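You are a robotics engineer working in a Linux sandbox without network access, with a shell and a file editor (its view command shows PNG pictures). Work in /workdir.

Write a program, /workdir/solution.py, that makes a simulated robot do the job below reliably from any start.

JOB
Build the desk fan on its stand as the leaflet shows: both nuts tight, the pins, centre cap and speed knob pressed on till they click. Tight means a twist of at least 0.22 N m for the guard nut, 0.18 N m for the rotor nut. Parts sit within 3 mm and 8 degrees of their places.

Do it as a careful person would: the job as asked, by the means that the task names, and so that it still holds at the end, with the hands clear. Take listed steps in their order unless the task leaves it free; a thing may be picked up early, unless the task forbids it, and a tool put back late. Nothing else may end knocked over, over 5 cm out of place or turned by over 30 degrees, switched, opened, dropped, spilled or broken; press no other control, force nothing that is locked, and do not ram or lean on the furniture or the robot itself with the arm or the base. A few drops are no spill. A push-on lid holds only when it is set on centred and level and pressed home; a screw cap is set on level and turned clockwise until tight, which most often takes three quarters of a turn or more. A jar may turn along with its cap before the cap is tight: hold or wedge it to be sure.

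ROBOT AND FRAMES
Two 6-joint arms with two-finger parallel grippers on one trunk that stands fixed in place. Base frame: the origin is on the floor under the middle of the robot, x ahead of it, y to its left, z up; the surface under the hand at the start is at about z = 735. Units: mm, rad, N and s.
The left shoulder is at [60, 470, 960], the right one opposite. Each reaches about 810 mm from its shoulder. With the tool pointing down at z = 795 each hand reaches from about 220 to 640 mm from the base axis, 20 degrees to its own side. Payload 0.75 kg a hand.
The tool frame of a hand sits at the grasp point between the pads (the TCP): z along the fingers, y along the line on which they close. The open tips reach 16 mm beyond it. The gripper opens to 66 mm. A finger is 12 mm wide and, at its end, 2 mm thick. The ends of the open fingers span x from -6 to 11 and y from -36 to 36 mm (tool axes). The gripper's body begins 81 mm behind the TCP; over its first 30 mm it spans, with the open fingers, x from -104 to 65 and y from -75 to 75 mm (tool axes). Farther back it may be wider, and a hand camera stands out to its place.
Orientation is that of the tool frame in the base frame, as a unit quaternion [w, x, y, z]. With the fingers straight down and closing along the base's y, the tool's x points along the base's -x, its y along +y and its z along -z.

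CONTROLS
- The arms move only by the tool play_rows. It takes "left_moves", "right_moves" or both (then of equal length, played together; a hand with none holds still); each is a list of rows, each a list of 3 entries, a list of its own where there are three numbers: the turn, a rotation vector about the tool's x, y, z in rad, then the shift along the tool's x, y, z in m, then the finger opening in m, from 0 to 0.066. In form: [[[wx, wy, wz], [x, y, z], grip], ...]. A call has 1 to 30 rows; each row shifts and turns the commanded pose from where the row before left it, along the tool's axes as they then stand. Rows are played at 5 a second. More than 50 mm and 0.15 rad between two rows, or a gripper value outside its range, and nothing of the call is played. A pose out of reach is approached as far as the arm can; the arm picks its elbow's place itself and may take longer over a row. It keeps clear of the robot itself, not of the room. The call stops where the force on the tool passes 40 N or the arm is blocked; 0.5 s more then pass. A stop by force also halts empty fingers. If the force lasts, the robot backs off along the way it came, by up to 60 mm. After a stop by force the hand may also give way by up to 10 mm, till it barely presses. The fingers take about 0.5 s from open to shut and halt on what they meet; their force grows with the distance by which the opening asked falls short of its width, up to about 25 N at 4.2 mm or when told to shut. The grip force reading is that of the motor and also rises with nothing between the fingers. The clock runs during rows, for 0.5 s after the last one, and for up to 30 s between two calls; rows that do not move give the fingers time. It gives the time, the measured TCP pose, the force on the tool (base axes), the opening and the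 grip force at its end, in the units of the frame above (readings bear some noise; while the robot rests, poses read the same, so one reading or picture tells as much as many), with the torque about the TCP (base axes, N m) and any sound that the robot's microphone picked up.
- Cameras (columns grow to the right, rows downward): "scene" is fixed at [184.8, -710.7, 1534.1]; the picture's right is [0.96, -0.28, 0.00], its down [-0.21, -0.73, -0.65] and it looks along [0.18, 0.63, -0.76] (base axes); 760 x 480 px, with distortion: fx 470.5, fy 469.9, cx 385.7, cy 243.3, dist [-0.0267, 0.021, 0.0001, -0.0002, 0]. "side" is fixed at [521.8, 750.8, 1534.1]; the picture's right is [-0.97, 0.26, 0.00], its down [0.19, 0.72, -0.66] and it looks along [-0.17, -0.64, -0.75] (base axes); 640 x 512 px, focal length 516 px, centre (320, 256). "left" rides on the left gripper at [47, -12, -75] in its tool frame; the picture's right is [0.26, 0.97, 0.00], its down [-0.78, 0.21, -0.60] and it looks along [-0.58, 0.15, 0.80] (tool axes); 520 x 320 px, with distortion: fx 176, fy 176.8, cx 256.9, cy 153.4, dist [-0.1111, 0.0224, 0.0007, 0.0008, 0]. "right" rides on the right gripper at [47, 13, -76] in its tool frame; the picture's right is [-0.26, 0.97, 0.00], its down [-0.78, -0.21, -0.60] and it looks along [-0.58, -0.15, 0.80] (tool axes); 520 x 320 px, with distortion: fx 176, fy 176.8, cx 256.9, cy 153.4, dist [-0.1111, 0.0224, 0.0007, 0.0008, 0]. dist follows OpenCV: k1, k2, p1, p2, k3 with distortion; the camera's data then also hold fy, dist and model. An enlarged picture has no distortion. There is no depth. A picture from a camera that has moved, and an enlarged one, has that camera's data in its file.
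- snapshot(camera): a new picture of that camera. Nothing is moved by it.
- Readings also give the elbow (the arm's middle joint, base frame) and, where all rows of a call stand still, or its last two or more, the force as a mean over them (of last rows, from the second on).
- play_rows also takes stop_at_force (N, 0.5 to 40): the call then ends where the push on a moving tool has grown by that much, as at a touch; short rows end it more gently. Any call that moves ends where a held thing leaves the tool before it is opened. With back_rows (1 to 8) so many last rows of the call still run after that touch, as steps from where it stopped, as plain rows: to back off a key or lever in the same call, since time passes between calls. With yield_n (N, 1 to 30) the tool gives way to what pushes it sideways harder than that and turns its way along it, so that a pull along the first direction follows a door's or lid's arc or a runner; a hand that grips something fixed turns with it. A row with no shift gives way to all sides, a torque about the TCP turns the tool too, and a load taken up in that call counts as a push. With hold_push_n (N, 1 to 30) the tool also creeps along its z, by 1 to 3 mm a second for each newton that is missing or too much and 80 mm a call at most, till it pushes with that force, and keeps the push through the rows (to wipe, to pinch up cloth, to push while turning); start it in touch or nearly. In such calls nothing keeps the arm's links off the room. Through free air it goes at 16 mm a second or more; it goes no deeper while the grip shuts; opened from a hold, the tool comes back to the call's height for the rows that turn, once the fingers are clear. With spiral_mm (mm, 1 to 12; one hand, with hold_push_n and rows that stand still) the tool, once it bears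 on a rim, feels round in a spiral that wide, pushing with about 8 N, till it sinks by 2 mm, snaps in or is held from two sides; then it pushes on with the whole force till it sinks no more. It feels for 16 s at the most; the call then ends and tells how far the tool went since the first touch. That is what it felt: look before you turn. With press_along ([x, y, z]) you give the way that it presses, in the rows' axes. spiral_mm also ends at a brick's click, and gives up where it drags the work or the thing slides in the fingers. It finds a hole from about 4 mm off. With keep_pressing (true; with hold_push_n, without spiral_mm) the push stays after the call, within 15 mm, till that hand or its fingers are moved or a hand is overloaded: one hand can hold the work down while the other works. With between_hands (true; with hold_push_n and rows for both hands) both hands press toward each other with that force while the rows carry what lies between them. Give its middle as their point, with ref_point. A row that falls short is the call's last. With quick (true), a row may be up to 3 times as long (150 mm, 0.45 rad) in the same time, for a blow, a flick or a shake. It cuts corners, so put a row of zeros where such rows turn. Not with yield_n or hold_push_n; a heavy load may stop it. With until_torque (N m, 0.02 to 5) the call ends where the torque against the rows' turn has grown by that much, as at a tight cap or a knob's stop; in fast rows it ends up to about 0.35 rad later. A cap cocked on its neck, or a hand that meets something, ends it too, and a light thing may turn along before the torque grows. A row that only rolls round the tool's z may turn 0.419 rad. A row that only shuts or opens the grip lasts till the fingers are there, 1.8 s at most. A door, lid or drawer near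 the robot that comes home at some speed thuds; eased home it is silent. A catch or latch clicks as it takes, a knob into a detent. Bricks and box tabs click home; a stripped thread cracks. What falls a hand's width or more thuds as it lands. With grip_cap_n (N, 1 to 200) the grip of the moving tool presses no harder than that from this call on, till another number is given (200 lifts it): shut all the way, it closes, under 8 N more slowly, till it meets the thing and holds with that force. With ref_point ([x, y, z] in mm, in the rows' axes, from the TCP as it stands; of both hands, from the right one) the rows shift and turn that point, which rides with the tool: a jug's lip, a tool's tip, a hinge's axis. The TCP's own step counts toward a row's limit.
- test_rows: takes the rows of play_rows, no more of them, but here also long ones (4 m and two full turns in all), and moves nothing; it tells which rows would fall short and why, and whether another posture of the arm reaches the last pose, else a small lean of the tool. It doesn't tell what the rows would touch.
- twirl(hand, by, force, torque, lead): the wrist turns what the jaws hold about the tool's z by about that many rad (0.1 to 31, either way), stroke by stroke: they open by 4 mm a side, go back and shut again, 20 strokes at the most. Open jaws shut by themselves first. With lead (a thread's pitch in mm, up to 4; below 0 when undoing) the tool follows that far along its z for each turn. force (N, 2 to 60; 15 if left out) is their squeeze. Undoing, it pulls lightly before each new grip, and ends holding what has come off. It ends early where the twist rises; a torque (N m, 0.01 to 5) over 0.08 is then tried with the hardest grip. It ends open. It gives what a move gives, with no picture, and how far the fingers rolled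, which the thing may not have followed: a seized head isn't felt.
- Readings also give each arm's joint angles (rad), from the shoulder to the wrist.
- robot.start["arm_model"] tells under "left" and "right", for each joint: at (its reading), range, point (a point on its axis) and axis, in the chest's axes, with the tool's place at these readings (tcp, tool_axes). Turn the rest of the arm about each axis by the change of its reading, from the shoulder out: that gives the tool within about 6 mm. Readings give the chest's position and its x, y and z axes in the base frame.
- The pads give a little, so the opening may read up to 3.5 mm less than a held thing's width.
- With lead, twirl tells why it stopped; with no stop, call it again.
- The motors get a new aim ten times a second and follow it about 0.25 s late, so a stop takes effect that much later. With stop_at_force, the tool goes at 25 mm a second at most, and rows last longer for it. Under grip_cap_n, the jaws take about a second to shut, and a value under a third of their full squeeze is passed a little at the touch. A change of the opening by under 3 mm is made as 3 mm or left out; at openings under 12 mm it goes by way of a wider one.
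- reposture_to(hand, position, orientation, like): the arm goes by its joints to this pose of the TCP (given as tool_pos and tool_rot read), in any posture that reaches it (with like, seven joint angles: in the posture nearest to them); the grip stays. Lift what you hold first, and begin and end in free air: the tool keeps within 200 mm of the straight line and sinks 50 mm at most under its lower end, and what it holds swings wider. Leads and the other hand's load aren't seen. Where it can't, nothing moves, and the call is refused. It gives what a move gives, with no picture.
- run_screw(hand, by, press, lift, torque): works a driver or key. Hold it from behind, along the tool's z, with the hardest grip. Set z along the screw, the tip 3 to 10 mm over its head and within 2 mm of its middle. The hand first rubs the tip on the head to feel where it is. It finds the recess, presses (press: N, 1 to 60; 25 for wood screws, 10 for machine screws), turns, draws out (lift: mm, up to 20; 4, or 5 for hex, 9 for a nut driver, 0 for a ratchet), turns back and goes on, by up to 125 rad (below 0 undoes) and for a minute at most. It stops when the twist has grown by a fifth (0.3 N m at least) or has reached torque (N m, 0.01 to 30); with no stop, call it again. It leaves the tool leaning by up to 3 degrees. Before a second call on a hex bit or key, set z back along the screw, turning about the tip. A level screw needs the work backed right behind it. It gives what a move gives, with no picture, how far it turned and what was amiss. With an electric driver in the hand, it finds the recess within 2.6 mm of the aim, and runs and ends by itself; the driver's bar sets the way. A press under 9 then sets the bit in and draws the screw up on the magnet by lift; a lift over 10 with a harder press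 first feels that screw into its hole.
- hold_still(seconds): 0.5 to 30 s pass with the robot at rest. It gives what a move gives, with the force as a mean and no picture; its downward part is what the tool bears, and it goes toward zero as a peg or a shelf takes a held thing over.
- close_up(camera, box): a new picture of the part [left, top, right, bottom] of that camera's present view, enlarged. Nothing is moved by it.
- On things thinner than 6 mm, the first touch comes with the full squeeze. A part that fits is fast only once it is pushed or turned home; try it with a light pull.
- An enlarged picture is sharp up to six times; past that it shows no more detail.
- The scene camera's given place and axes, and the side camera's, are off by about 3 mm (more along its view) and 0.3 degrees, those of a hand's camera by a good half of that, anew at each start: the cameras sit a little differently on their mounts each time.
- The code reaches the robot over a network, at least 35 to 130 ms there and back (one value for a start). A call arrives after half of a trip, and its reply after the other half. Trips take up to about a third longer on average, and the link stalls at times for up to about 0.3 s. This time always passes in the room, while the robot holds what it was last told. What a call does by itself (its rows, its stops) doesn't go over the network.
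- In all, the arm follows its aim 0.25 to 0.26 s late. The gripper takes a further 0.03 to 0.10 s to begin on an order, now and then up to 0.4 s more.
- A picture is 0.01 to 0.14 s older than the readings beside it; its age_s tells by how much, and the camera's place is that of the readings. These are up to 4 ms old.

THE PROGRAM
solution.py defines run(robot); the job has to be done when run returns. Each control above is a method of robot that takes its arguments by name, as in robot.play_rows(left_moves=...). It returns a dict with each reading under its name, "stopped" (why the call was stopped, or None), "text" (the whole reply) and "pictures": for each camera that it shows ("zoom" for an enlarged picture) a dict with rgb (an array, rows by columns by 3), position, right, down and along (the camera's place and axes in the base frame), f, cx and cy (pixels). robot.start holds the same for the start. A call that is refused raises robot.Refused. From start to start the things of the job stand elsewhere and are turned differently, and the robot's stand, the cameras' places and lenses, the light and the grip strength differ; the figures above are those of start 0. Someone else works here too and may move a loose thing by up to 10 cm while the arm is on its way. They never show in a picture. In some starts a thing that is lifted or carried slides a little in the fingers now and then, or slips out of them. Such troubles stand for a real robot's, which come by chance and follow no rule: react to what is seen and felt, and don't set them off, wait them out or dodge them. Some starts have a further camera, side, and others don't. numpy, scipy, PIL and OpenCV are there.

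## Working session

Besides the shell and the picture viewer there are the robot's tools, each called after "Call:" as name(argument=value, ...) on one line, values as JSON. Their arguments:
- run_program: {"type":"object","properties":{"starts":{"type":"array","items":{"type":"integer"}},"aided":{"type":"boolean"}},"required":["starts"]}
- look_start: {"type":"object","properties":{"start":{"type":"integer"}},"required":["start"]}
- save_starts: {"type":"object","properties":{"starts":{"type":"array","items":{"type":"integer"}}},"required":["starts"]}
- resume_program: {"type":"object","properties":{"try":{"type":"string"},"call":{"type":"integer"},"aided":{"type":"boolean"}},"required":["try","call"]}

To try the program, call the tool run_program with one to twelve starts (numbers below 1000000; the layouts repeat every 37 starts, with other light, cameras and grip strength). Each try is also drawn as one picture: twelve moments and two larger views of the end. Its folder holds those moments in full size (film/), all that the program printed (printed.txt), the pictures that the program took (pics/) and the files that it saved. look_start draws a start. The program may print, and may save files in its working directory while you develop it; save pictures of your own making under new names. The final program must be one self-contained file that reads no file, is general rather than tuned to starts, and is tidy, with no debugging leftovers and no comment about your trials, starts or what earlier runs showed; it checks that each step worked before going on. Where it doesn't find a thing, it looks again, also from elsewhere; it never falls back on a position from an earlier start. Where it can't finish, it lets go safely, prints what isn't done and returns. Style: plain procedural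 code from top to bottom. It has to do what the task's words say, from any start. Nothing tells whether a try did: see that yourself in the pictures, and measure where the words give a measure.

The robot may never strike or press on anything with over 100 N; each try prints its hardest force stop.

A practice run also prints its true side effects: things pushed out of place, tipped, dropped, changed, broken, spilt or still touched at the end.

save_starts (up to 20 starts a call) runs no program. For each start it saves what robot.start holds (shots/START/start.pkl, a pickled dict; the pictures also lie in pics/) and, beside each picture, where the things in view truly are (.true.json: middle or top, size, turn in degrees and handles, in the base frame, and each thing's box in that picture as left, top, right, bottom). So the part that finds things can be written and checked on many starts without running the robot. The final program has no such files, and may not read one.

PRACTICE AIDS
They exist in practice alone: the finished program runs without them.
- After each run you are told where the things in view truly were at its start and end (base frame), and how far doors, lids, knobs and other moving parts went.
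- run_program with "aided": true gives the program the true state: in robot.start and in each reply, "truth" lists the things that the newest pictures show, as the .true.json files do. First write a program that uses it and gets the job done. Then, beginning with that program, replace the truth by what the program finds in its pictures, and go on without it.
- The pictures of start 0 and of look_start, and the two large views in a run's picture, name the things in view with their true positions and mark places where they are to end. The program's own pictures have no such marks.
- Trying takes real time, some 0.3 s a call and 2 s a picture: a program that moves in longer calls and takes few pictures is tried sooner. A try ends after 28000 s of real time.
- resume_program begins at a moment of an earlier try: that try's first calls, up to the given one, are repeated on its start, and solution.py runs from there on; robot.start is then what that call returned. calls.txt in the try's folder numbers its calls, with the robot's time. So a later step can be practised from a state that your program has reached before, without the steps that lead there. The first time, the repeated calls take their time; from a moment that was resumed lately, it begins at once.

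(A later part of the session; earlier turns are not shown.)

```bash
cd /workdir; cat dev/src/60_planning.py dev/src/65_finding.py
```

```text
# ---------------------------------------------------------------- planning grips and ways

# kind: the width between the fingers, the height of the fingertips on the part, and the gap at each open finger
GRIPS = {"stand": (32, 101, 8), "knob": (26, 6, 7), "rear guard": (4, 34, 8), "guard nut": (50, 7.5, 7),
         "spacer": (20, 4, 7), "hub": (52, 8, 7), "blade": (11, 18, 6), "cover": (52, 7, 7),
         "rotor nut": (28, 7.5, 7), "front guard": (44, 53, 8), "pin": (13, 4.2, 6), "cap": (38, 3.5, 7)}
TILTS = (0, 15, 28, 38, 47)
# on a lying pin: the fingers' turn from square across it, their roll about it, their place along it, and the width
LYING_GRIPS = ((0, 0, 7, 13), (0, -11, 7, 13), (0, 11, 7, 13), (90, 0, -1, 25), (-22, 0, 6, 16), (22, 0, 6, 16),
               (-70, 0, -1, 25), (70, 0, -1, 25))
LYING_TILTS = (-36, -28, -18, -9, 0, 9, 18, 28, 36, 45)
RELAY = 1.5  # what it costs to put a part down on its way and take it anew


def tips_at(p, yaw, tilt):
    """The tool's pose with the lower corner of its fingertips at the height of p."""
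    return pointing(np.add(p, (0, 0, 4 * abs(np.sin(tilt)))), yaw, tilt) @ frame(-TIP)


def raised(T, mm):
    return frame((0, 0, mm)) @ T


def robot_body(hand):
    """The robot's platform, the arm's own foot, and the place where the other arm is parked."""
    shape, (x, y, z) = new_shape(), SHOULDER[hand]
    add_block(shape, rectangle(-100, 182, -600, 600, z - 228), (0, 0, 100))
    add_disc(shape, z - 128, z - 50, 110, x=x, y=y)
    add_disc(shape, z - 50, z + 50, 62, x=x, y=y)
    add_block(shape, rectangle(-50, 150, -y * 0.25, -y, JOB.table + 240), (0, 0, 330))
    return shape


def hand_balls(opening):
    """Balls (place and radius) that fill the hand, and points along the edges of the fingers' backs."""
    balls = [(x, side * (opening / 2 + y), z, r) for side in (-1, 1)
             for z, x0, x1, y, r in ((15, 0, 7.5, 1, 1), (9, -1.5, 8, 2.3, 2), (1, -3, 8.5, 4.3, 3),
                                     (-9, -5, 9, 6.8, 4.7), (-22, -7, 10, 10, 7), (-42, -17, 16, 14, 10),
                                     (-65, -17, 16, 14, 10))
             for x in (x0, (x0 + x1) / 2, x1)]
    for corners in (finger_corners(opening, side) for side in (-1, 1)):
        balls += [(*point, 0) for k in (1, 3) for point in np.linspace(corners[k], corners[k + 4], 10)[2:]]
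    balls += [(x, y, -97, 17) for x in (-16, 16) for y in (-60, -30, 0, 30, 60)]
    balls += [(50, y, -84, 16) for y in (-12, 12)] + [(x, y, -103, 22) for x in (-84, -50) for y in (-8, 8)]
    balls += [(-88, 0, -135, 28), (-45, 0, -135, 28), (0, 0, -135, 42), (0, 0, -185, 38)]
    return np.array(balls, float)


def distances(shape, points):
    """How far each point lies from the shape's solids."""
    t, out = shape["tubes"], np.full(len(points), 1e3)
    if len(t):
        axis, length = unit(t[:, 3:6] - t[:, :3]), norm(t[:, 3:6] - t[:, :3], axis=1)
        along = points @ axis.T - (t[:, :3] * axis).sum(1)
        square = (points ** 2).sum(1)[:, None] - 2 * points @ t[:, :3].T + (t[:, :3] ** 2).sum(1) - along ** 2
        radius = np.sqrt(np.maximum(square, 0))
        across = np.maximum(radius - t[:, 6:8].max(1), np.where(t[:, 8] > 0, t[:, 8] - radius, -1e3))
        beyond = np.maximum(-along, along - length)
        outside = np.hypot(np.maximum(across, 0), np.maximum(beyond, 0))
        out = (outside + np.minimum(np.maximum(across, beyond), 0)).min(1)
    for planes in shape["blocks"]:
        out = np.minimum(out, (points @ planes[:, :3].T - planes[:, 3]).max(1))
    return out


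def standing(*left_out):
    """The pairs of shape and pose of all things in the room."""
    return [(shape_of(name), where(name)) for name in parts() if name not in left_out] + JOB.walls


def obstacles(hand, things):
    """What the hand must keep clear of: each thing's shape, the inverse of its pose, and its size."""
    return [(shape, inv(X), norm(shape["edges"][:, :3], axis=1).max())
            for shape, X in things + [(robot_body(hand), np.eye(4))]]


def room_around(balls, things, enough=30.0):
    """Each ball's distance to the nearest thing, as far as it is less than enough."""
    room = np.full(len(balls), enough)
    for shape, back, size in things:
        points = apply(back, balls[:, :3])
        near = norm(points, axis=1) < size + balls[:, 3] + enough
        if near.any():
            room[near] = np.minimum(room[near], distances(shape, points[near]) - balls[near, 3])
    return room


def forearm_balls(hand, q):
    _, points, _ = linkage(hand, q)
    return np.c_[np.linspace(points[3], points[2], 6), np.full(6, 40.0)]


def arm_cost(hand, T, rise):
    """How awkward it is for the arm to come down by rise mm to each tool pose; infinite where it cannot."""
    low, high = joints_to(hand, T), joints_to(hand, raised(T, rise))
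    elbow = np.minimum(low[..., 2], high[..., 2])
    roll = np.maximum(abs(low), abs(high))[..., [3, 5]].max(-1)
    cost = (12 * np.maximum(0.95 - elbow, 0) ** 2 + 4 * np.maximum(0.6 - low[..., 4], 0)
            + 20 * np.maximum(low[..., 1] - 1.1, 0) + 8 * np.maximum(roll - 2.5, 0)
            + 0.1 * abs(low[..., 5]) + 2 * np.arccos(np.clip(-T[..., 2, 2], -1, 1)) ** 2)
    return np.where(np.isnan(cost), np.inf, cost)


def crowding(hand, T, opening, things, rise):
    """How tight it is for the hand to come down by rise mm to T with its fingers so far open."""
    balls = hand_balls(opening)
    wanted = np.clip(2 + 0.12 * (15 - balls[:, 2]), 2, 14)
    balls[:, :3] = apply(T, balls[:, :3])
    swept = [balls + (0, 0, z, 0) for z in np.linspace(0, rise, 4)]
    room = room_around(np.concatenate(swept + [forearm_balls(hand, joints_to(hand, T))]), things)
    beside = room[:4 * len(balls)].reshape(4, -1).min(0)
    beside = np.minimum(beside, balls[:, 2] - balls[:, 3] - JOB.table + 2 * (balls[:, 3] < 2.5))
    share = np.r_[beside / wanted, room[4 * len(balls):] / 15]
    least = np.r_[np.where(wanted < 7, 0.2, 0.5), np.full(6, 0.5)]
    return np.inf if (share < least).any() else 3 * max(1.6 - share.min(), 0) ** 2


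def grips_on(kind, X):
    """The tool poses, in the part's frame, that hold it as it stands or lies at X, and the widths that they meet."""
    width, height, _ = GRIPS[kind]
    tilts, turns = np.array(TILTS) * DEG, np.arange(24) * PI / 12
    if is_upside_down(X):
        grips = [(inv(X) @ tips_at((*X[:2, 3], JOB.table + 3), turn, tilts[-1]), width) for turn in turns]
    elif lean_of(X) > 45 * DEG:
        heading, grips = np.arctan2(-X[1, 2], -X[0, 2]), []
        for (turn, roll, along, width), flip, tilt in itertools.product(LYING_GRIPS, (0, PI), LYING_TILTS):
            T = tips_at((*apply(X, (0, 0, along))[:2], JOB.table + 3), heading + turn * DEG + flip, tilt * DEG)
            grips.append((upright(yaw=roll * DEG) @ inv(X) @ T, width))
    elif kind == "blade":
        grips = [(tips_at((0, 0, height), k * PI / 2, tilt), (width, 6.4)[k % 2]) for k in range(4) for tilt in tilts]
    elif kind == "rear guard":
        grips = [(upright(yaw=turn) @ tips_at((89, 0, height), side * PI / 2, tilt), width)
                 for turn in turns[np.isin(np.arange(24) % 6, (0, 1, 5))] for side in (-1, 1) for tilt in tilts]
    else:
        centred = frame((2.5 * (kind in TIGHT), 0, 0))  # a nut's axis has to be that of the wrist
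        grips = [(tips_at((0, 0, height), turn, tilt) @ centred, width) for turn in turns for tilt in tilts]
    return np.array([T for T, _ in grips]), np.array([w for _, w in grips], float)


def is_leaning(grips):
    """Whether the hand leans from the part's axis by more than a few degrees."""
    return grips[..., 2, 2] > -np.cos(5 * DEG)


def holding_costs(poses, grips, openings, things, rise, head_start=0.0, span=np.inf):
    """The cost of each hand, pose of the part and grip. Only those are worked out that, with their head start,
    come within span of the best; the others count as infinite."""
    tools, known, things = poses[:, None] @ grips, {}, [obstacles(hand, things) for hand in HANDS]
    cost = np.array([arm_cost(hand, tools, rise) for hand in HANDS])
    for hand, T in JOB.tried:
        cost[HANDS.index(hand)] += 1.5 * (norm((tools - T)[..., :3, :] * [300, 300, 300, 1], axis=(-2, -1)) < 90)
    total, best, out = cost + head_start, np.inf, np.full(cost.shape, np.inf)
    for h, p, g in zip(*np.unravel_index(np.argsort(total, None), total.shape)):
        if total[h, p, g] >= best + span:
            break
        key = (h, openings[g], *np.round(tools[p, g, :3].ravel(), 1))
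        if key not in known:
            known[key] = crowding(HANDS[h], tools[p, g], openings[g], things[h], rise)
        out[h, p, g] = cost[h, p, g] + known[key]
        best = min(best, total[h, p, g] + known[key])
    return out


def taking_costs(name, things):
    """The grips on the part, their widths, the openings for them, and the cost of each hand and grip."""
    kind, X = NODES[name]["kind"], where(name)
    grips, widths = grips_on(kind, X)
    openings = np.minimum(widths + 2 * GRIPS[kind][2], 66)
    return grips, widths, openings, holding_costs(X[None], grips, openings, things + [(shape_of(name), X)], 35)


def easiest_grip(name, onward):
    """The best way to take the part; onward gives what else each hand and grip will cost."""
    grips, widths, openings, taking = taking_costs(name, standing(name))
    cost = taking + onward(grips)
    if cost.min() == np.inf:
        raise Trouble(f"no way to take hold of the {name}")
    h, _, g = np.unravel_index(cost.argmin(), cost.shape)
    return {"hand": HANDS[h], "grip": grips[g], "width": widths[g], "opening": openings[g]}


def footprint(shape, X):
    """The outline of a thing on the table's map."""
    return cv2.convexHull(np.int32(apply(X, shape["edges"][:, :3])[:, 1::-1] - CORNER[::-1]))


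def free_spots(name, X):
    """Poses in which the part could rest on the table the way it does at X, and what each adds to the cost."""
    free = JOB.ground.copy()
    for shape, Y in standing(name) + JOB.planned:
        cv2.fillConvexPoly(free, footprint(shape, Y), 0)
    (v, u), radius = cv2.minEnclosingCircle(footprint(shape_of(name), X))
    middle = np.r_[CORNER + (u, v), 0]
    room = cv2.distanceTransform(free, cv2.DIST_L2, 3)[::25, ::25] - radius
    places, room = np.c_[GRID[::25, ::25][room > 14], np.zeros((room > 14).sum())], room[room > 14]
    turns = np.array([upright(yaw=k * PI / 6) @ moved(X, -middle) for k in range(12)])
    detour = 0.001 * norm((places - where(name)[:3, 3])[:, :2], axis=1) + 0.02 * np.maximum(40 - room, 0)
    return (frame(places)[:, None] @ turns).reshape(-1, 4, 4), np.repeat(detour, len(turns))


def plan(name, goals, rise, straight=False, aside=False, relay=RELAY):
    """The easiest way to take the part to one of the goals, or to a spot on the table if it is easier to go on
    from there (with aside, in any case). With straight, a grip along its axis is wanted at the goal."""
    others = standing(name)
    grips, widths, openings, taking = taking_costs(name, others)
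    askew = np.arcsin(np.minimum(abs(grips[:, 2, 1]), 1))
    taking += askew + 5 * np.sin(2 * askew)
    unfit = np.where(askew > 0.1, np.inf, 2 * RELAY * (straight & is_leaning(grips)))
    putting = holding_costs(goals, grips, widths + 8, [] if aside else others, rise, unfit, 6) + unfit

    def best_of(total, poses, final):
        h, p, g = np.unravel_index(total.argmin(), total.shape)
        return {"cost": total.min(), "hand": HANDS[h], "grip": grips[g], "width": widths[g], "opening": openings[g],
                "goal": poses[p], "index": p, "final": final}

    best, onward = best_of(taking + putting + (np.inf if aside else 0), goals, True), putting.min(1, keepdims=True)
    if best["cost"] <= taking.min() + onward.min() + relay:
        return best
    spots, detour = free_spots(name, NODES[name]["rest"])
    reach = np.array([arm_cost(hand, spots[:, None] @ grips, 35) for hand in HANDS])
    for onward in (onward, onward.min(0, keepdims=True)):  # failing all else, the other hand goes on from there
        least = (taking + reach).min((0, 2)) + (reach + onward).min((0, 2)) + detour + relay
        for k in np.argsort(least)[:400]:
            if least[k] + 0.3 >= best["cost"]:
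                break
            spot = spots[k:k + 1]
            second = (holding_costs(spot, grips, openings, others + JOB.planned, 35, onward, 0) + onward).min()
            first = holding_costs(spot, grips, openings, others, 35, taking + second, 0) + taking
            best = min(best, best_of(first + second + detour[k] + relay, spot, False), key=lambda way: way["cost"])
        if best["cost"] < np.inf:
            break
    return best


def held_by(hand):
    return next((name for name in parts() if NODES[name]["parent"] == hand), None)


def way_is_clear(hand, path, opening, things, margin):
    balls, load = hand_balls(opening), held_by(hand)
    if load:
        points = apply(NODES[load]["pose"], skin_of(shape_of(load)))
        balls = np.r_[balls, np.c_[points, np.zeros(len(points))]]
    for a, b in zip(path, path[1:]):
        swept = []
        for q in np.linspace(a, b, 2 + int(norm(b - a) / 0.04)):
            swept += [np.c_[apply(true_tool(hand, q), balls[:, :3]), balls[:, 3]], forearm_balls(hand, q)]
        swept = np.concatenate(swept)
        if min(room_around(swept, things).min(), (swept[:, 2] - swept[:, 3]).min() - JOB.table) < margin:
            return False
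    return True


def skin_of(shape):
    """Some points spread over the shape."""
    edges = shape["edges"]
    total = np.cumsum(norm(edges[:, :3] - edges[:, 3:6], axis=1) + 1e-6)
    marks = np.linspace(0, total[-1], 120, endpoint=False)
    index = np.searchsorted(total, marks)
    share = ((total[index] - marks) / np.diff(total, prepend=0)[index])[:, None]
    return edges[index, :3] * share + edges[index, 3:6] * (1 - share)


def column(hand, T, rise):
    """Joint readings from T up by rise. Where the arm gets too short, the tool leans toward it or the column ends."""
    path, toward = [], unit(np.cross((0, 0, 1), SHOULDER[hand] - T[:3, 3]))
    for z in np.linspace(0, rise, 1 + int(np.ceil(rise / 25))):
        leaning = [nudged(T, np.r_[0, 0, z, lean * DEG * toward]) for lean in range(1 + int(z / 4))]
        q = joints_to(hand, np.array(leaning), 0.06 * (z < 30))
        if not np.isnan(q).all():
            path.append(q[np.nanargmax(np.minimum(q[:, 2], 0.65))])
        elif path:
            break
    return path


def travel(hand, T, opening=None):
    """Goes up, across and down to T, as low as is clear."""
    start, things = where(hand), obstacles(hand, standing(held_by(hand)))
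    widest = max(ARMS[hand]["opening"], opening or 0)
    path_through(hand, [T])
    if norm(gap(start, T) * [1, 1, 0, 60, 60, 60]) < 14:
        return slide_to(hand, T, 12, opening, rest=1)
    home = joints_to(hand, pointing((350, 290 * SIDE[hand], JOB.table + 330), -0.55 * SIDE[hand], 20 * DEG))
    for margin, via in itertools.product((14, 5), ([], [home])):
        for level in np.arange(min(start[2, 3], T[2, 3]), JOB.table + 380, 20):
            rising = [ARMS[hand]["q"]] + column(hand, start, max(level - start[2, 3], 0))[1:]
            sinking = column(hand, T, max(level - T[2, 3], 0))[::-1]
            if way_is_clear(hand, rising[-1:] + via + sinking[:1], widest, things, margin):
                return follow(hand, rising[1:] + via + sinking, opening, rest=1)
    raise Trouble(f"no clear way for the {hand} arm")


def parking(hand):
    """The pose in which the arm is folded over the robot's own stand, out of the cameras' way."""
    return pointing((60, 240 * SIDE[hand], JOB.table + 260), -PI / 2 * SIDE[hand])


def is_parked(hand):
    return norm(gap(where(hand), parking(hand))[:3]) < 40


def park(hand):
    if not is_parked(hand):
        travel(hand, parking(hand))


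def other_hand(hand):
    return HANDS[1 - HANDS.index(hand)]


# ---------------------------------------------------------------- surveying the table

ON_TABLE = spread((1e3, 1e3, 0.1), (0.05, 0.05, 1e3))
PATROL = ((400, -0.95), (380, -0.45), (260, -0.2), (470, -0.7), (470, -0.2), (330, 0.15), (300, -1.1))


def names_of(kind):
    count = LOOKS[kind][0]
    return [kind] if count == 1 else [f"{kind} {k + 1}" for k in range(count)]


def rest_on_table(name):
    """Takes in that the part rests on the table."""
    X = where(name)
    rest = min(restings(NODES[name]["kind"]), key=lambda Y: abs(lean_of(Y) - lean_of(X)))
    lying = abs(rest[2, 2]) < 0.5
    tip = np.cross(X[:3, 2], unit(X[:3, 2] * [1, 1, 0]) if lying else rest[:3, 2])
    loosen(name, spread(abs(rest[2, 3] - X[2, 3]), norm(tip) / DEG) * (norm(tip) > 6 * DEG))
    pose = frame((*X[:2, 3], rest[2, 3]), rot(tip) @ X[:3, :3])
    pin_down(name, None, pose, spread((1e3, 1e3, 0.2), (2, 2, 1e3)) if lying else ON_TABLE)
    NODES[name]["rest"] = where(name)


def spotted(name, kind, X, camera):
    """Takes in that the camera has shown the part at X."""
    eye = where(camera + " camera")
    sight = unit(apply(inv(eye), X[:3, 3]))
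    cov = spread(1.5, 5)
    cov[:3, :3] += np.outer(sight, sight) * 20 ** 2
    if name not in NODES:
        add_node(name, None, X, cov, kind=kind)
    put_node(name, camera + " camera", inv(eye) @ X, cov)
    hang(name, None)
    rest_on_table(name)


def search_near(camera, name, reach, least):
    """Searches round about for a thing on the table, with all that is on it. Gives whether it was found."""
    X, (_, mark, *_, yaws), shape = where(name), LOOKS[NODES[name]["kind"]], shape_of(name)
    view = zoom(camera, corners_of(name), 3 * reach)
    if view is None:
        return False
    if name == "stand":
        shape = joined(*[(shape_of(other), inv(X) @ where(other)) for other in [name] + mounted()])
    middle, screen = apply(X, mark) * (1, 1, 0), joined(*robot_parts(camera))
    cov = spread((reach, reach, 1.5), (0.5, 0.5, np.ptp(yaws[:2]) / 2.5 + 0.1))
    best = max((fit(shape, moved(Y, middle), cov, [view], screen) for Y in trial_poses(NODES[name]["kind"])),
               key=lambda found: found["match"] * min(found["count"], 100))
    say("SEARCH", name, camera, best["match"], best["count"], gap(X, best["pose"]))  # dev
    if best["match"] > least and best["count"] > 40:
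        spotted(name, NODES[name]["kind"], best["pose"], camera)
        return True
    return False


def top_views():
    """Views of the table, first from the fixed cameras and then from the hands; the arms keep out of them."""
    for hand in HANDS:
        park(hand)
    for camera in fixed_cameras():
        yield scan(camera)
    for (radius, heading), hand in itertools.product(PATROL, HANDS):
        heading *= SIDE[hand]
        park(other_hand(hand))
        travel(hand, pointing(apply(upright(*SHOULDER[hand][:2], JOB.table, heading), (radius, 0, 250)), heading), 66)
        yield scan(hand)


def find(names):
    """Searches the table for these parts, from as many places as it takes. Gives those that it did not find."""
    missing = list(names)
    for view in top_views():
        for kind in LOOKS:
            wanted = [name for name in names_of(kind) if name in missing]
            taken = [(shape_of(name), where(name)) for name in parts() if name not in missing]
            for name, X in zip(wanted, sightings(view, kind, len(wanted), taken) if wanted else ()):
                spotted(name, kind, X, view["camera"])
                missing.remove(name)
        if not missing:
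            break
    return missing


def calibrate(hand):
    """Learns how the arm's readings err, by looking at the stand and the guards from several postures."""
    park(other_hand(hand))
    for name, turn, height in (("stand", 0.5, 220), ("stand", -0.5, 280), ("guard", 0.0, 160)):
        if name == "guard":
            name = min(("rear guard", "front guard"), key=lambda n: norm(where(n)[:3, 3] - SHOULDER[hand]))
        target = where(name)[:3, 3]
        heading = np.arctan2(*(target - SHOULDER[hand])[1::-1]) + turn
        poses = [pointing(apply(upright(*target, heading), (-back, 0, height)), heading, tilt * DEG)
                 for back, tilt in ((90, 0), (140, 10), (200, 15), (270, 25), (340, 30))]
        things = obstacles(hand, standing())
        for T in poses:
            if arm_cost(hand, T, 0) < 1.5 and crowding(hand, T, 66, things, 0) < 0.1:
                travel(hand, T)
                for large in (name, *sorted({"stand", "rear guard", "front guard"} - {name})):
                    look(hand, large)
                break


def map_ground(view):
    """Notes where the table is bare or has only parts on it, and the leaflet's board behind them."""
    free, first = np.uint8(view["wood"]), JOB.edge - CORNER[0]
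    for name in parts():
        outline = cv2.convexHull(np.int32(project(view, corners_of(name))))
        cv2.fillConvexPoly(free, outline, 1)
        cv2.polylines(free, [outline], True, 1, 14)
    free = cv2.medianBlur(free, 5)
    free[:first] = 0
    JOB.ground = free
    bulky = cv2.morphologyEx(np.uint8((view["rgb"][..., 0] > 0) & (free == 0)), cv2.MORPH_OPEN, np.ones((25, 25)))
    behind = bulky[first + 300:, ::20]
    foot = np.where(behind.any(0) & (free[first:first + 300, ::20].mean(0) > 0.5), behind.argmax(0), np.nan)
    for k in np.flatnonzero(abs(np.diff(foot)) < 8):
        wall = new_shape()
        add_block(wall, rectangle(0, 20, -5, 25, 0), (70, 0, 290))
        JOB.walls.append((wall, upright(JOB.edge + 300 + foot[k:k + 2].min(), CORNER[1] + 20 * k, JOB.table)))


def survey():
    for hand in HANDS:
        find_own_fingers(hand)
    large = ["stand", "rear guard", "front guard"]
    missing = find(large)
    if missing:
        raise Trouble("could not find the " + ", ".join(missing))
    for camera, name in itertools.product(fixed_cameras(), large):
        look(camera, name)
    for hand in HANDS:
        calibrate(hand)
    find([name for kind in LOOKS for name in names_of(kind) if name not in large])
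    for hand in HANDS:
        park(hand)
    map_ground(scan("scene"))
```

```bash
cd /workdir; cat dev/src/70_handling.py dev/src/75_site.py dev/src/80_mounting.py
```

```text
# ---------------------------------------------------------------- taking parts and putting them down

def look_at_load(hand, name):
    """Looks how the part sits in the fingers now. One that is held far from its middle tips more easily."""
    arm = NODES[name]["pose"][:3, 3] - TIP
    slips = [carried(spread((mm, 0.1, mm), (deg / (2 if norm(arm) > 70 else 4), deg, deg / 4)), arm)
             for mm, deg in ((0.6, 1), (2.5, 5), (5, 14))]
    loosen(name, slips[0])
    return look(hand, name, *slips[1:], least=0.55)


def check_load(hand, name):
    if ARMS[hand]["width"] < 1 or not (look_at_load(hand, name) or NODES[name].get("hidden")):
        raise Trouble(f"the {name} is not in the hand as it should be")


def grasp(name, way):
    hand, grip = way["hand"], way["grip"]
    park(other_hand(hand))
    hover = max(35, corners_of(name)[:, 2].max() - apply(where(name) @ grip, TIP)[2] + 12)
    travel(hand, raised(where(name) @ grip, hover), way["opening"])
    loosen(name, on_top(1.5, 5 * (NODES[name]["kind"] in ("pin", "blade", "hub"))))
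    found = look(hand, name, on_top(6, 20), least=0.58)
    doubtful = NODES[name]["parent"] is None and (not found or NODES[name]["kind"] == "pin" and found["match"] < 0.88)
    shifted = doubtful and search_near(hand, name, 8, found["match"] + 0.1 if found else 0.72)
    if shifted or not found:
        if not shifted and name != "stand":
            del NODES[name]
        raise Trouble(f"the {name} is not where it was")
    slide_to(hand, raised(where(name) @ grip, hover - 22), 8, rest=1)
    look(hand, name, on_top(6, 20))
    slide_to(hand, where(name) @ grip, 5)
    settle(hand, where(name) @ grip, (1.2, 1.2, 1.5), TIP)
    if set_fingers(hand, 0, 4)["stopped"]:
        set_fingers(hand, 0, 4)
    say("grip", name, ARMS[hand]["width"], gap(where(hand), where(name) @ grip)[:3])  # dev
    if not -7 < ARMS[hand]["width"] - way["width"] < 2 or ARMS[hand]["width"] < 1:
        raise Trouble(f"the fingers did not close on the {name}")
    hang(name, hand)
    askew = abs(wrap(np.arcsin(np.clip(grip[2, 1], -1, 1)), PI / 2)) / DEG  # the fingers may turn it square by so much
    loosen(name, spread((0.7 + askew / 8, 2, 0.4), (2 + askew / 2, 1, 3 + askew)))


def take(name, way):
    grasp(name, way)
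    slide_to(way["hand"], raised(where(way["hand"]), 28), 7, rest=1)
    check_load(way["hand"], name)


def draw_up(hand, rise):
    """Raises the hand. An arm that is still pressing down needs more than one go, unless it holds something."""
    top = where(hand)[2, 3] + rise
    for _ in range(1 if held_by(hand) else 3):
        path = column(hand, where(hand), top - where(hand)[2, 3])[1:] or [ARMS[hand]["q"]]
        follow(hand, path, rest=1)
        if where(hand)[2, 3] > true_tool(hand, path[-1])[2, 3] - 8:
            break
        say("LOW", where(hand)[2, 3] - top)  # dev


def let_go(hand, name, parent, by=10):
    """Opens the fingers by so much and draws the hand up from the part, which stays with parent."""
    set_fingers(hand, min(ARMS[hand]["width"] + by, 66), 3)
    hang(name, parent)
    loosen(name, spread(1.2, 2))
    rebase(hand)
    draw_up(hand, max(corners_of(name)[:, 2].max() - apply(where(hand), TIP)[2], 0) + 22)


def lower(hand, name, X):
    travel(hand, raised(X @ inv(NODES[name]["pose"]), 18))
    look_at_load(hand, name)
    for _ in range(4):
        slide_to(hand, raised(X @ inv(NODES[name]["pose"]), -1.5), 4, rest=1)
        if where(name)[2, 3] - X[2, 3] < 0.7:
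            break


def put_down(hand, name, X):
    lower(hand, name, X)
    let_go(hand, name, None)
    rest_on_table(name)
    look(hand, name, on_top(6, 20))


def spot_for(hand, name, X):
    """The nearest free spot where the hand can leave its part the way it rests at X, or just over such a spot if the
    fingers stand out; None if there is none."""
    spots, detour = free_spots(name, X)
    grip, things = inv(NODES[name]["pose"]), obstacles(hand, standing(name) + JOB.planned)
    cost = arm_cost(hand, spots @ grip, 35) + detour
    for lift, k in itertools.product((0, 3, 6, 10, 16), np.argsort(cost)[:min(200, np.isfinite(cost).sum())]):
        T = raised(spots[k], lift) @ grip
        if arm_cost(hand, T, 35) < np.inf and crowding(hand, T, min(ARMS[hand]["width"] + 12, 66), things, 35) < 6:
            return raised(spots[k], lift)
    return None


def touching_table(name, turn):
    """The part's pose once it is turned by this rotation vector and lowered till it touches the table."""
    X = nudged(where(name), np.r_[0, 0, 0, turn])
    return raised(X, JOB.table - apply(X, shape_of(name)["edges"][:, :3])[:, 2].min())


def lay_down(name):
    """Takes a pin that stands on its head with the hand leaning one way, and lays it down leaning the other way."""
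    way = easiest_grip(name, lambda _: 0)
    take(name, way)
    spot = spot_for(way["hand"], name, touching_table(name, 76 * DEG * where(way["hand"])[:3, 1]))
    if spot is None:
        raise Trouble(f"no room to lay the {name} down")
    put_down(way["hand"], name, spot)


def fetch(name, goals, rise, straight=False):
    """Gets the part into a hand that can take it to one of the goals, by way of the table if need be."""
    if is_upside_down(where(name)):
        lay_down(name)
    for k in range(4):
        way = plan(name, goals, rise, straight, relay=RELAY * (1 + k))
        say("PLAN", name, way["hand"], "cost %.2f" % way["cost"], way["final"], way["goal"][:3, 3].round(), "tilt", (np.arccos(-0.999999 * np.array([(where(name) @ way["grip"])[2, 2], (way["goal"] @ way["grip"])[2, 2]])) / DEG).round())  # dev
        if way["cost"] == np.inf:
            break
        take(name, way)
        if way["final"]:
            return way
        put_down(way["hand"], name, way["goal"])
    raise Trouble(f"no way to bring the {name} to its place")


# ---------------------------------------------------------------- a place to build in

POST, LUG = (0, -112.1), 100.0
NEAR = np.array([1, 1, 0, 0, 0, 100])  # weighs a turn of the stand against a shift
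# kind: its height on the stand
SEATS = {"knob": 19.7, "rear guard": 94.6, "guard nut": 98.3, "spacer": 110.8, "hub": 120.9, "blade": 125,
         "cover": 139.2, "rotor nut": 153.8, "front guard": 134.3, "pin": 145.3, "cap": 195.3}


def seats_for(kind):
    """Every pose, in the stand's frame, that a part of this kind may have on the fan."""
    quarters = np.array([upright(yaw=k * PI / 2) for k in range(4)])
    spins = np.array([upright(z=SEATS[kind], yaw=k * PI / 12) for k in range(24)])
    if kind == "pin":
        return (quarters[:, None] @ upright(yaw=PI / 4) @ upright(LUG) @ spins).reshape(-1, 4, 4)
    if kind in ROUND:
        return upright(*POST) @ spins if kind == "knob" else spins
    return quarters @ upright(17 * (kind == "blade"), 0, SEATS[kind])


def reach_costs(points, tilts=TILTS, rise=35):
    """For each hand, how awkward it is to bring the fingertips to the points."""
    costs = []
    for hand in HANDS:
        heading = np.arctan2(*(points - SHOULDER[hand]).T[1::-1])
        costs.append([arm_cost(hand, pointing(points + (0, 0, 15), heading, tilt * DEG), rise) for tilt in tilts])
    return np.min(costs, 1)


def loose_parts():
    return [name for name in parts() if NODES[name]["parent"] is None and name not in ("stand", "rack")]


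def stages_to(sites):
    """The poses through which the stand slides to each of the sites."""
    here = where("stand")
    turns = wrap(np.arctan2(sites[:, 1, 0], sites[:, 0, 0]) - yaw_of(here))
    return np.array([frame(here[:3, 3] + share * (sites - here)[:, :3, 3], about_z(yaw_of(here) + share * turns))
                     for share in np.arange(1, 7) / 6])


def sliding_costs(sites, grips):
    """How awkward it is to slide the stand with each hand, to each site and in each grip."""
    return np.array([arm_cost(hand, stages_to(sites)[:, :, None] @ grips, 20).max(0) for hand in HANDS])


def handover_costs(sites):
    """For the fan at each site, how awkward the best spot is at which the other hand can leave a part for the left
    and for the right one."""
    roomy = cv2.distanceTransform(JOB.ground, cv2.DIST_L2, 3)[::25, ::25] > 45
    spots = np.c_[GRID[::25, ::25][roomy], np.full(roomy.sum(), JOB.table)]
    cost = reach_costs(spots, TILTS[:4]) + reach_costs(spots, (0,))[::-1]
    spots, cost = spots[cost.min(0) < np.inf], cost[:, None, cost.min(0) < np.inf]
    wrists = [spots + 100 * unit((SHOULDER[hand] - spots) * (1, 1, 0)) for hand in HANDS]
    room = np.min([norm(sites[:, None, :3, 3] - points, axis=2) for points in [spots, *wrists]], 0)
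    x, y = np.moveaxis(np.linalg.inv(sites)[:, :2] @ np.c_[spots, np.ones(len(spots))].T, 1, 0)
    blocked = (room < 130) | (abs(x) < 110) & (abs(y + 35) < 145)
    return RELAY + np.where(blocked, np.inf, cost + 0.04 * np.maximum(175 - room, 0)).min(2, initial=15)


def site_costs(sites):
    """How hard it is to build the fan with its stand at each of these poses."""
    def at(x, y, z):
        return (sites @ (x, y, z, 1))[:, :3]

    placing = {"knob": reach_costs(at(*POST, 25), (0, 15))}
    for k, (pin, blade) in enumerate(zip(names_of("pin"), names_of("blade"))):
        lug = np.array([sites @ upright(yaw=(k + 0.5) * PI / 2) @ tips_at((LUG, 0, 150), turn, -45 * DEG)
                        for turn in (-0.3, 0, 0.3)])
        slot = np.array([sites @ upright(yaw=k * PI / 2) @ tips_at((17, 0, 143), 0, tilt * DEG) for tilt in (-15, -28)])
        placing[pin] = np.array([arm_cost(hand, lug, 45).min(0) for hand in HANDS])
        placing[blade] = np.minimum([arm_cost(hand, slot, 45).min(0) for hand in HANDS],
                                    reach_costs(at(*about_z(k * PI / 2) @ (17, 0, 143)), (0,), 45))
    on_shaft, handover = 1.5 * reach_costs(at(0, 0, 130), rise=80), handover_costs(sites)
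    total = 3 * (reach_costs(at(0, 0, 102), (0,), 110) + reach_costs(at(0, 0, 158), (0,), 50)).min(0)  # the screwing
    back = np.linalg.inv(stages_to(sites))
    for name in loose_parts():
        kind, outline = NODES[name]["kind"], apply(where(name), skin_of(shape_of(name))[::8])
        taking = np.minimum(reach_costs(outline.mean(0, keepdims=True)), 99)
        near = back[:, :, :2] @ np.c_[outline, np.ones(len(outline))].T
        under = ((abs(near[:, :, 0]) < 80) & (abs(near[:, :, 1] + 35) < 113)).any((0, 2))
        beside = norm(near[-1].mean(-1), axis=1) < 165 * (kind not in ("knob", "rear guard"))
        in_the_way = (under | beside) * RELAY * (4 if kind.endswith("guard") else 1)
        passing = handover * (3 if kind.endswith("guard") else 1)
        fetching = np.maximum(np.minimum(taking - taking.min(), passing), in_the_way)
        total = total + (placing.get(name, on_shaft) + fetching).min(0)
    return total


def choose_site():
    """Where the stand should be: where it is, unless another place is much easier."""
    here = where("stand")
    x, y, yaw = np.mgrid[JOB.edge + 55:600:20, -280:281:20, 0:2 * PI - 0.01:PI / 12].reshape(3, -1)
    sites = frame(np.c_[x, y, 0 * x + JOB.table], about_z(yaw))
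    free = JOB.ground.copy()
    if "rack" in NODES:
        cv2.fillConvexPoly(free, footprint(SHAPES["rack"], where("rack")), 0)
    foot = stages_to(sites)[1:, :, :2] @ np.c_[SHAPES["stand"]["edges"][:20, :3], np.ones(20)].T
    u, v = np.moveaxis(np.clip(np.int32(foot - CORNER[:, None]), 0, (CELL * CELLS - 1)[:, None]), 2, 0)
    sites = np.r_[[here], sites[(cv2.distanceTransform(free, cv2.DIST_L2, 3)[u, v] > 12).all((0, 2))]]
    cost = site_costs(sites) + 4 * (np.arange(len(sites)) > 0) + 0.003 * norm((sites - here)[:, :3, 3], axis=1)
    cost += 0.5 * norm((sites - here)[:, :3, 0], axis=1)
    grips, _, _, taking = taking_costs("stand", standing("stand"))
    best = np.argsort(cost)[:300]
    sliding = sliding_costs(sites[best], grips) + taking
    choice = best[np.argmin(cost[best] + sliding.min((0, 2)) * (best > 0))]
    say("SITE", here[:2, 3], round(yaw_of(here) / DEG), "->", sites[choice][:2, 3], round(yaw_of(sites[choice]) / DEG), "cost", np.array([cost[choice], cost[0], cost.min()]), sliding.min((0, 2))[best == choice])  # dev
    return sites[choice], choice > 0


def in_the_way(name, planned, margin):
    """Whether the part stands where the planned things are to be, or could not be taken from beside the fan."""
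    skin = apply(where(name), skin_of(shape_of(name)))
    swept = np.concatenate([skin * (1, 1, 0) + (0, 0, JOB.table + z) for z in (10, 100, 115, 135)])
    if min(distances(shape, apply(inv(X), swept)).min() for shape, X in planned) < margin:
        return True
    later = taking_costs(name, standing(name, "stand") + planned[:3])[3].min()
    return later > max(taking_costs(name, standing(name))[3].min() + 1, 1.8)


def make_room(names, planned, margin):
    """Puts aside those of the parts that are in the way of the planned things."""
    site = JOB.planned[0][1]
    for name in sorted(names, key=lambda n: norm(where(n)[:3, 3] - site[:3, 3])):
        if in_the_way(name, planned, margin):
            kind = NODES[name]["kind"]
            way = plan(name, site @ seats_for(kind), 60, kind in TIGHT, aside=True)
            say("ASIDE", name, way["hand"], "cost %.2f" % way["cost"], way["goal"][:3, 3].round())  # dev
            if way["cost"] < np.inf:
                take(name, way)
                put_down(way["hand"], name, way["goal"])


def plan_fan(site):
    JOB.planned = [(SHAPES["stand"], site)] + [(SHAPES[kind], site @ seats_for(kind)[0])
                                               for kind in ("rear guard", "front guard")]


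def slide_stand(site):
    """The stand is too heavy for one hand to carry, so it slides over the table, pulled up a little."""
    way = easiest_grip("stand", lambda grips: sliding_costs(site[None], grips))
    hand = way["hand"]
    grasp("stand", way)
    for _ in range(4):
        poses = [raised(X @ way["grip"], 7) for X in between(where("stand"), site, 5)]
        stopped = lead(hand, path_through(hand, poses), rest=2)["stopped"]
        if not stopped or ARMS[hand]["width"] < way["width"] - 7:
            break
    state(hand, "slid")  # dev
    bear(hand, 0)
    set_fingers(hand, way["opening"], 3)
    let_go(hand, "stand", None, 0)
    loosen("stand", spread((4, 4, 4), (3, 3, 6)))
    rest_on_table("stand")
    look_at_fan([*fixed_cameras(), hand])


def place_stand():
    site, elsewhere = choose_site()
    for _ in range(3 * elsewhere):
        plan_fan(site)
        JOB.planned += [(SHAPES["stand"], X) for X in stages_to(site[None])[:, 0]]
        make_room(loose_parts(), JOB.planned[:1] * 3 + JOB.planned[3:], 15)
        slide_stand(site)
        say("SLID", gap(where("stand"), site))  # dev
        if norm(gap(where("stand"), site) * NEAR) < 14:
            break
    plan_fan(where("stand"))


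# ---------------------------------------------------------------- mounting a part

# kind: the part that takes it, and its heights on the stand where it meets something narrow
FITS = {"knob": ("stand", 28.2), "rear guard": ("stand", 97.7), "guard nut": ("stand", 109.5),
        "spacer": ("stand", 167, 136.4), "hub": ("stand", 167, 136.4), "blade": ("hub", 138.9),
        "cover": ("stand", 167, 155), "rotor nut": ("stand", 167), "front guard": ("rear guard", 139),
        "pin": ("front guard", 158.8), "cap": ("front guard", 201.3)}
FIRMLY = (7, 11, 15, 19, 23, 27, 30, 33)  # N
IN_THE_GRIP = {"knob": FIRMLY[:5], "cap": FIRMLY[:5], "pin": FIRMLY[:1]}  # what they bear without slipping


def fan_for(kind):
    """The stand's frame as the part that takes this kind shows it."""
    base = FITS[kind][0]
    return where(base) @ upright(z=-SEATS.get(base, 0))


def height_of(name):
    return (inv(fan_for(NODES[name]["kind"])) @ where(name))[2, 3]


def open_seats(name):
    kind = NODES[name]["kind"]
    seats = seats_for(kind)
    for other in mounted():
        if other != name and NODES[other]["kind"] == kind:
            seats = seats[norm((fan_for(kind) @ seats - where(other))[:, :3, 3], axis=1) > 12]
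    return seats


def tool_for(name, seat, height):
    """The tool's pose that holds the part over its seat, at this height on the stand."""
    return fan_for(NODES[name]["kind"]) @ raised(seat, height - seat[2, 3]) @ inv(NODES[name]["pose"])


def look_at_fan(cameras, *names):
    """Looks how the stand has shifted, and at these parts."""
    loosen("stand", on_top(1, 0.5))
    guard = [name for name in mounted() if name in ("rear guard", "front guard")][-1:]
    for last in (False, True):
        found = [look(camera, "stand", on_top(4, 4), on_top(10, 15), least=0.66) for camera in cameras]
        if any(found) or last or not any(search_near(c, "stand", 45, 0.68) for c in cameras if c not in HANDS):
            break
    for camera, name in itertools.product(cameras, dict.fromkeys(guard + list(names))):
        if name != "stand":
            look(camera, name, *[] if any(found) else [on_top(2, 1.5)])


def nearest_seat(name):
    seats = open_seats(name)
    misses = fan_for(NODES[name]["kind"]) @ seats - where(name)
    return seats[norm(misses[:, :3] * [30, 30, 30, 1], axis=(1, 2)).argmin()]


def off_seat(name):
    """How far the part is from the nearest seat: mm sideways, mm too high, and degrees."""
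    miss = inv(fan_for(NODES[name]["kind"]) @ nearest_seat(name)) @ where(name)
    angle = lean_of(miss) if NODES[name]["kind"] in ROUND else norm(rotvec(miss))
    return norm(miss[:2, 3]), miss[2, 3], angle / DEG


def suppose_in_place(name, parent):
    """For a part that has left the fingers at its place: it most likely stands in there."""
    kind = NODES[name]["kind"]
    base = FITS[kind][0]
    put_node(name, base, inv(where(base)) @ fan_for(kind) @ raised(nearest_seat(name), 3), spread((1, 1, 3), 3))
    hang(name, parent)


def bring(name):
    """Fetches the part and holds it over its place. Gives the hand and the seat."""
    kind = NODES[name]["kind"]
    (base, gate, *_), seats = FITS[kind], open_seats(name)
    proud = 4 * (kind == "pin")  # the fingers leave a pin before it is pressed home
    way = fetch(name, raised(fan_for(kind) @ seats, proud), gate - SEATS[kind] - proud + 22, kind in TIGHT)
    hand, seat = way["hand"], seats[way["index"]]
    for rise in (max(25, 160 - gate) if kind != "knob" else 25, 0):
        above = column(hand, tool_for(name, seat, gate + 18), rise)
        if not above:
            raise Trouble(f"out of the {hand} arm's reach")
        travel(hand, true_tool(hand, above[-1]))
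        check_load(hand, name)
        look_at_fan([*fixed_cameras(), hand], base, name)
    return hand, seat


def line_up(hand, name, seat, gate):
    """Holds the part just over its way in."""
    if height_of(name) < gate + 3:
        slide_to(hand, raised(where(hand), gate + 9 - height_of(name)), 4)
    slide_to(hand, tool_for(name, seat, gate + 6), 5, rest=1)
    check_load(hand, name)
    look_at_fan([hand], FITS[NODES[name]["kind"]][0])
    settle(hand, tool_for(name, seat, gate + 2.5), (0.6, 1.2, 0.8), NODES[name]["pose"][:3, 3])
    say("lined up", off_seat(name)[0] < 0.7, rel(name))  # dev


def press_down(hand, name, forces, height):
    press(hand, NODES[name]["pose"][:3, 3], forces, height_of(name) - height)


def feel_round(hand):
    """Feels in a spiral for the way in."""
    arm, down = ARMS[hand], (-where(hand)[2, :3]).tolist()
    if not send(hand, [arm["aim"]] * 5, hold_push_n=8, spiral_mm=3, press_along=down)["stopped"]:
        send(hand, [arm["aim"]] * 8, hold_push_n=1, press_along=down)
        arm["aim"] = arm["q"] + SAG


def enter(hand, name, seat, gate):
    """Gets the part past a narrow place."""
    inside = max(gate - 2.5, seat[2, 3] + 1.5)
    for _ in range(4):
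        line_up(hand, name, seat, gate)
        push_to(hand, tool_for(name, seat, max(gate - 5.5, seat[2, 3] - 2)), 2)
        say("pushed", rel(name))  # dev
        press_down(hand, name, (4,), inside)
        if height_of(name) > inside and not JOB.clicks and name != "rear guard":  # held by its rim, it would tip
            feel_round(hand)
            say("spiral", rel(name))  # dev
            press_down(hand, name, (4,), inside)
        if JOB.clicks:
            return
        check_load(hand, name)
        look_at_fan([hand], FITS[NODES[name]["kind"]][0])
        aside, _, angle = off_seat(name)
        say("load", rel(name), np.array(off_seat(name)))  # dev
        if height_of(name) < inside + 0.5 and aside < 3 + max(inside - height_of(name), 0) / 4 and angle < 9:
            return
    raise Trouble(f"the {name} does not go in")


def release(hand, name):
    bear(hand, 0)
    let_go(hand, name, FITS[NODES[name]["kind"]][0])
    if off_seat(name)[1] < -2:
        suppose_in_place(name, NODES[name]["parent"])


def check_seat(hand, name):
    """Looks whether the part sits as it should, unless a click or its twist has shown that. One that has yet to click
    only has to stand in its place."""
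    kind = NODES[name]["kind"]
    base = FITS[kind][0]
    loosen(name, spread((0.5, 0.5, 2), 1))
    look_at_fan([*fixed_cameras(), hand], base)
    found = [look(camera, name, spread(3, 6)) for camera in (hand, *fixed_cameras())]
    say("DONE", rel(name), np.array(off_seat(name)), [bool(f) for f in found])  # dev
    allowed = (3, 9, 12) if kind in CLICKING else (2.4, 1.8, 6.5)
    if not (JOB.clicks or kind in TIGHT or any(found) and (np.abs(off_seat(name)) < allowed).all()):
        hang(name, None)
        raise Trouble(f"the {name} does not sit right")
    if JOB.clicks or kind not in CLICKING:
        seat = inv(where(base)) @ fan_for(kind) @ nearest_seat(name)
        pin_down(name, base, seat, spread((0.4, 0.4, 1), (0.7, 0.7, 1e3 if kind in ROUND else 1.5)))


def top_of(name):
    return frame(apply(where(name), (0, 0, shape_of(name)["edges"][:, 2].max())))


def press_home(name):
    """Presses on the middle of the part with the shut fingertips."""
    touches = np.array([pointing((0, 0, 0), turn * PI / 12, tilt * DEG) @ frame(-NAIL)
                        for turn in range(24) for tilt in TILTS])
    cost = holding_costs(top_of(name)[None], touches, np.zeros(len(touches)), standing(name), 20)
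    cost += np.array([[[0.7 * is_parked(hand)]] for hand in HANDS])
    if cost.min() == np.inf:
        raise Trouble(f"no way to press on the {name}")
    h, _, g = np.unravel_index(cost.argmin(), cost.shape)
    hand, touch = HANDS[h], touches[g]
    say("PLAN press", hand, "cost %.2f" % cost.min(), np.arccos(-touch[2, 2]) / DEG)  # dev
    park(other_hand(hand))
    travel(hand, raised(top_of(name) @ touch, 20), 0)
    look_at_fan([hand], name)
    slide_to(hand, raised(top_of(name) @ touch, 3.5), 5)
    settle(hand, raised(top_of(name) @ touch, 3.5), (0.9, 1.5, 3), NAIL)
    push_to(hand, raised(top_of(name) @ touch, -2))
    say("down", apply(where(hand), NAIL) - top_of(name)[:3, 3])  # dev
    JOB.tried.append((hand, where(hand)))
    press(hand, NAIL, FIRMLY, off_seat(name)[1] + 6, top_of(name)[:3, 3])
    bear(hand, 0)
    draw_up(hand, 30)
    loosen(name, spread((0, 0, 4), 2))
    return hand


def put_on(name):
    kind = NODES[name]["kind"]
    hand, seat = bring(name)
    for gate in FITS[kind][1:]:
        if gate == FITS[kind][1] or height_of(name) > gate - 2.5:
            enter(hand, name, seat, gate)
    if not JOB.clicks and (kind in CLICKING or height_of(name) > SEATS[kind] + 1.2):
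        push_to(hand, tool_for(name, seat, SEATS[kind] - 1))
        say("down", rel(name))  # dev
        press_down(hand, name, IN_THE_GRIP.get(kind, (3, 7)), SEATS[kind] + (-2.5 if kind in CLICKING else 0.7))
    if kind == "front guard":  # its lugs have to lie right over those of the rear guard
        settle(hand, tool_for(name, seat, SEATS[kind] + 1), (0.6, 1, 0.4), NODES[name]["pose"][:3, 3])
    if kind == "pin" and not JOB.clicks and height_of(name) > SEATS[kind] + 5.5:  # it may stand on the lower lug
        feel_round(hand)
        say("spiral", rel(name))  # dev
    release(hand, name)
    check_seat(hand, name)


def click_on(name):
    if name not in mounted():
        put_on(name)
    for _ in range(2):
        if not JOB.clicks:
            check_seat(press_home(name), name)
    if not JOB.clicks:
        if off_seat(name)[1] > 4.5:  # it has not caught yet, so it can be taken off again
            hang(name, None)
        raise Trouble(f"the {name} did not click")
```

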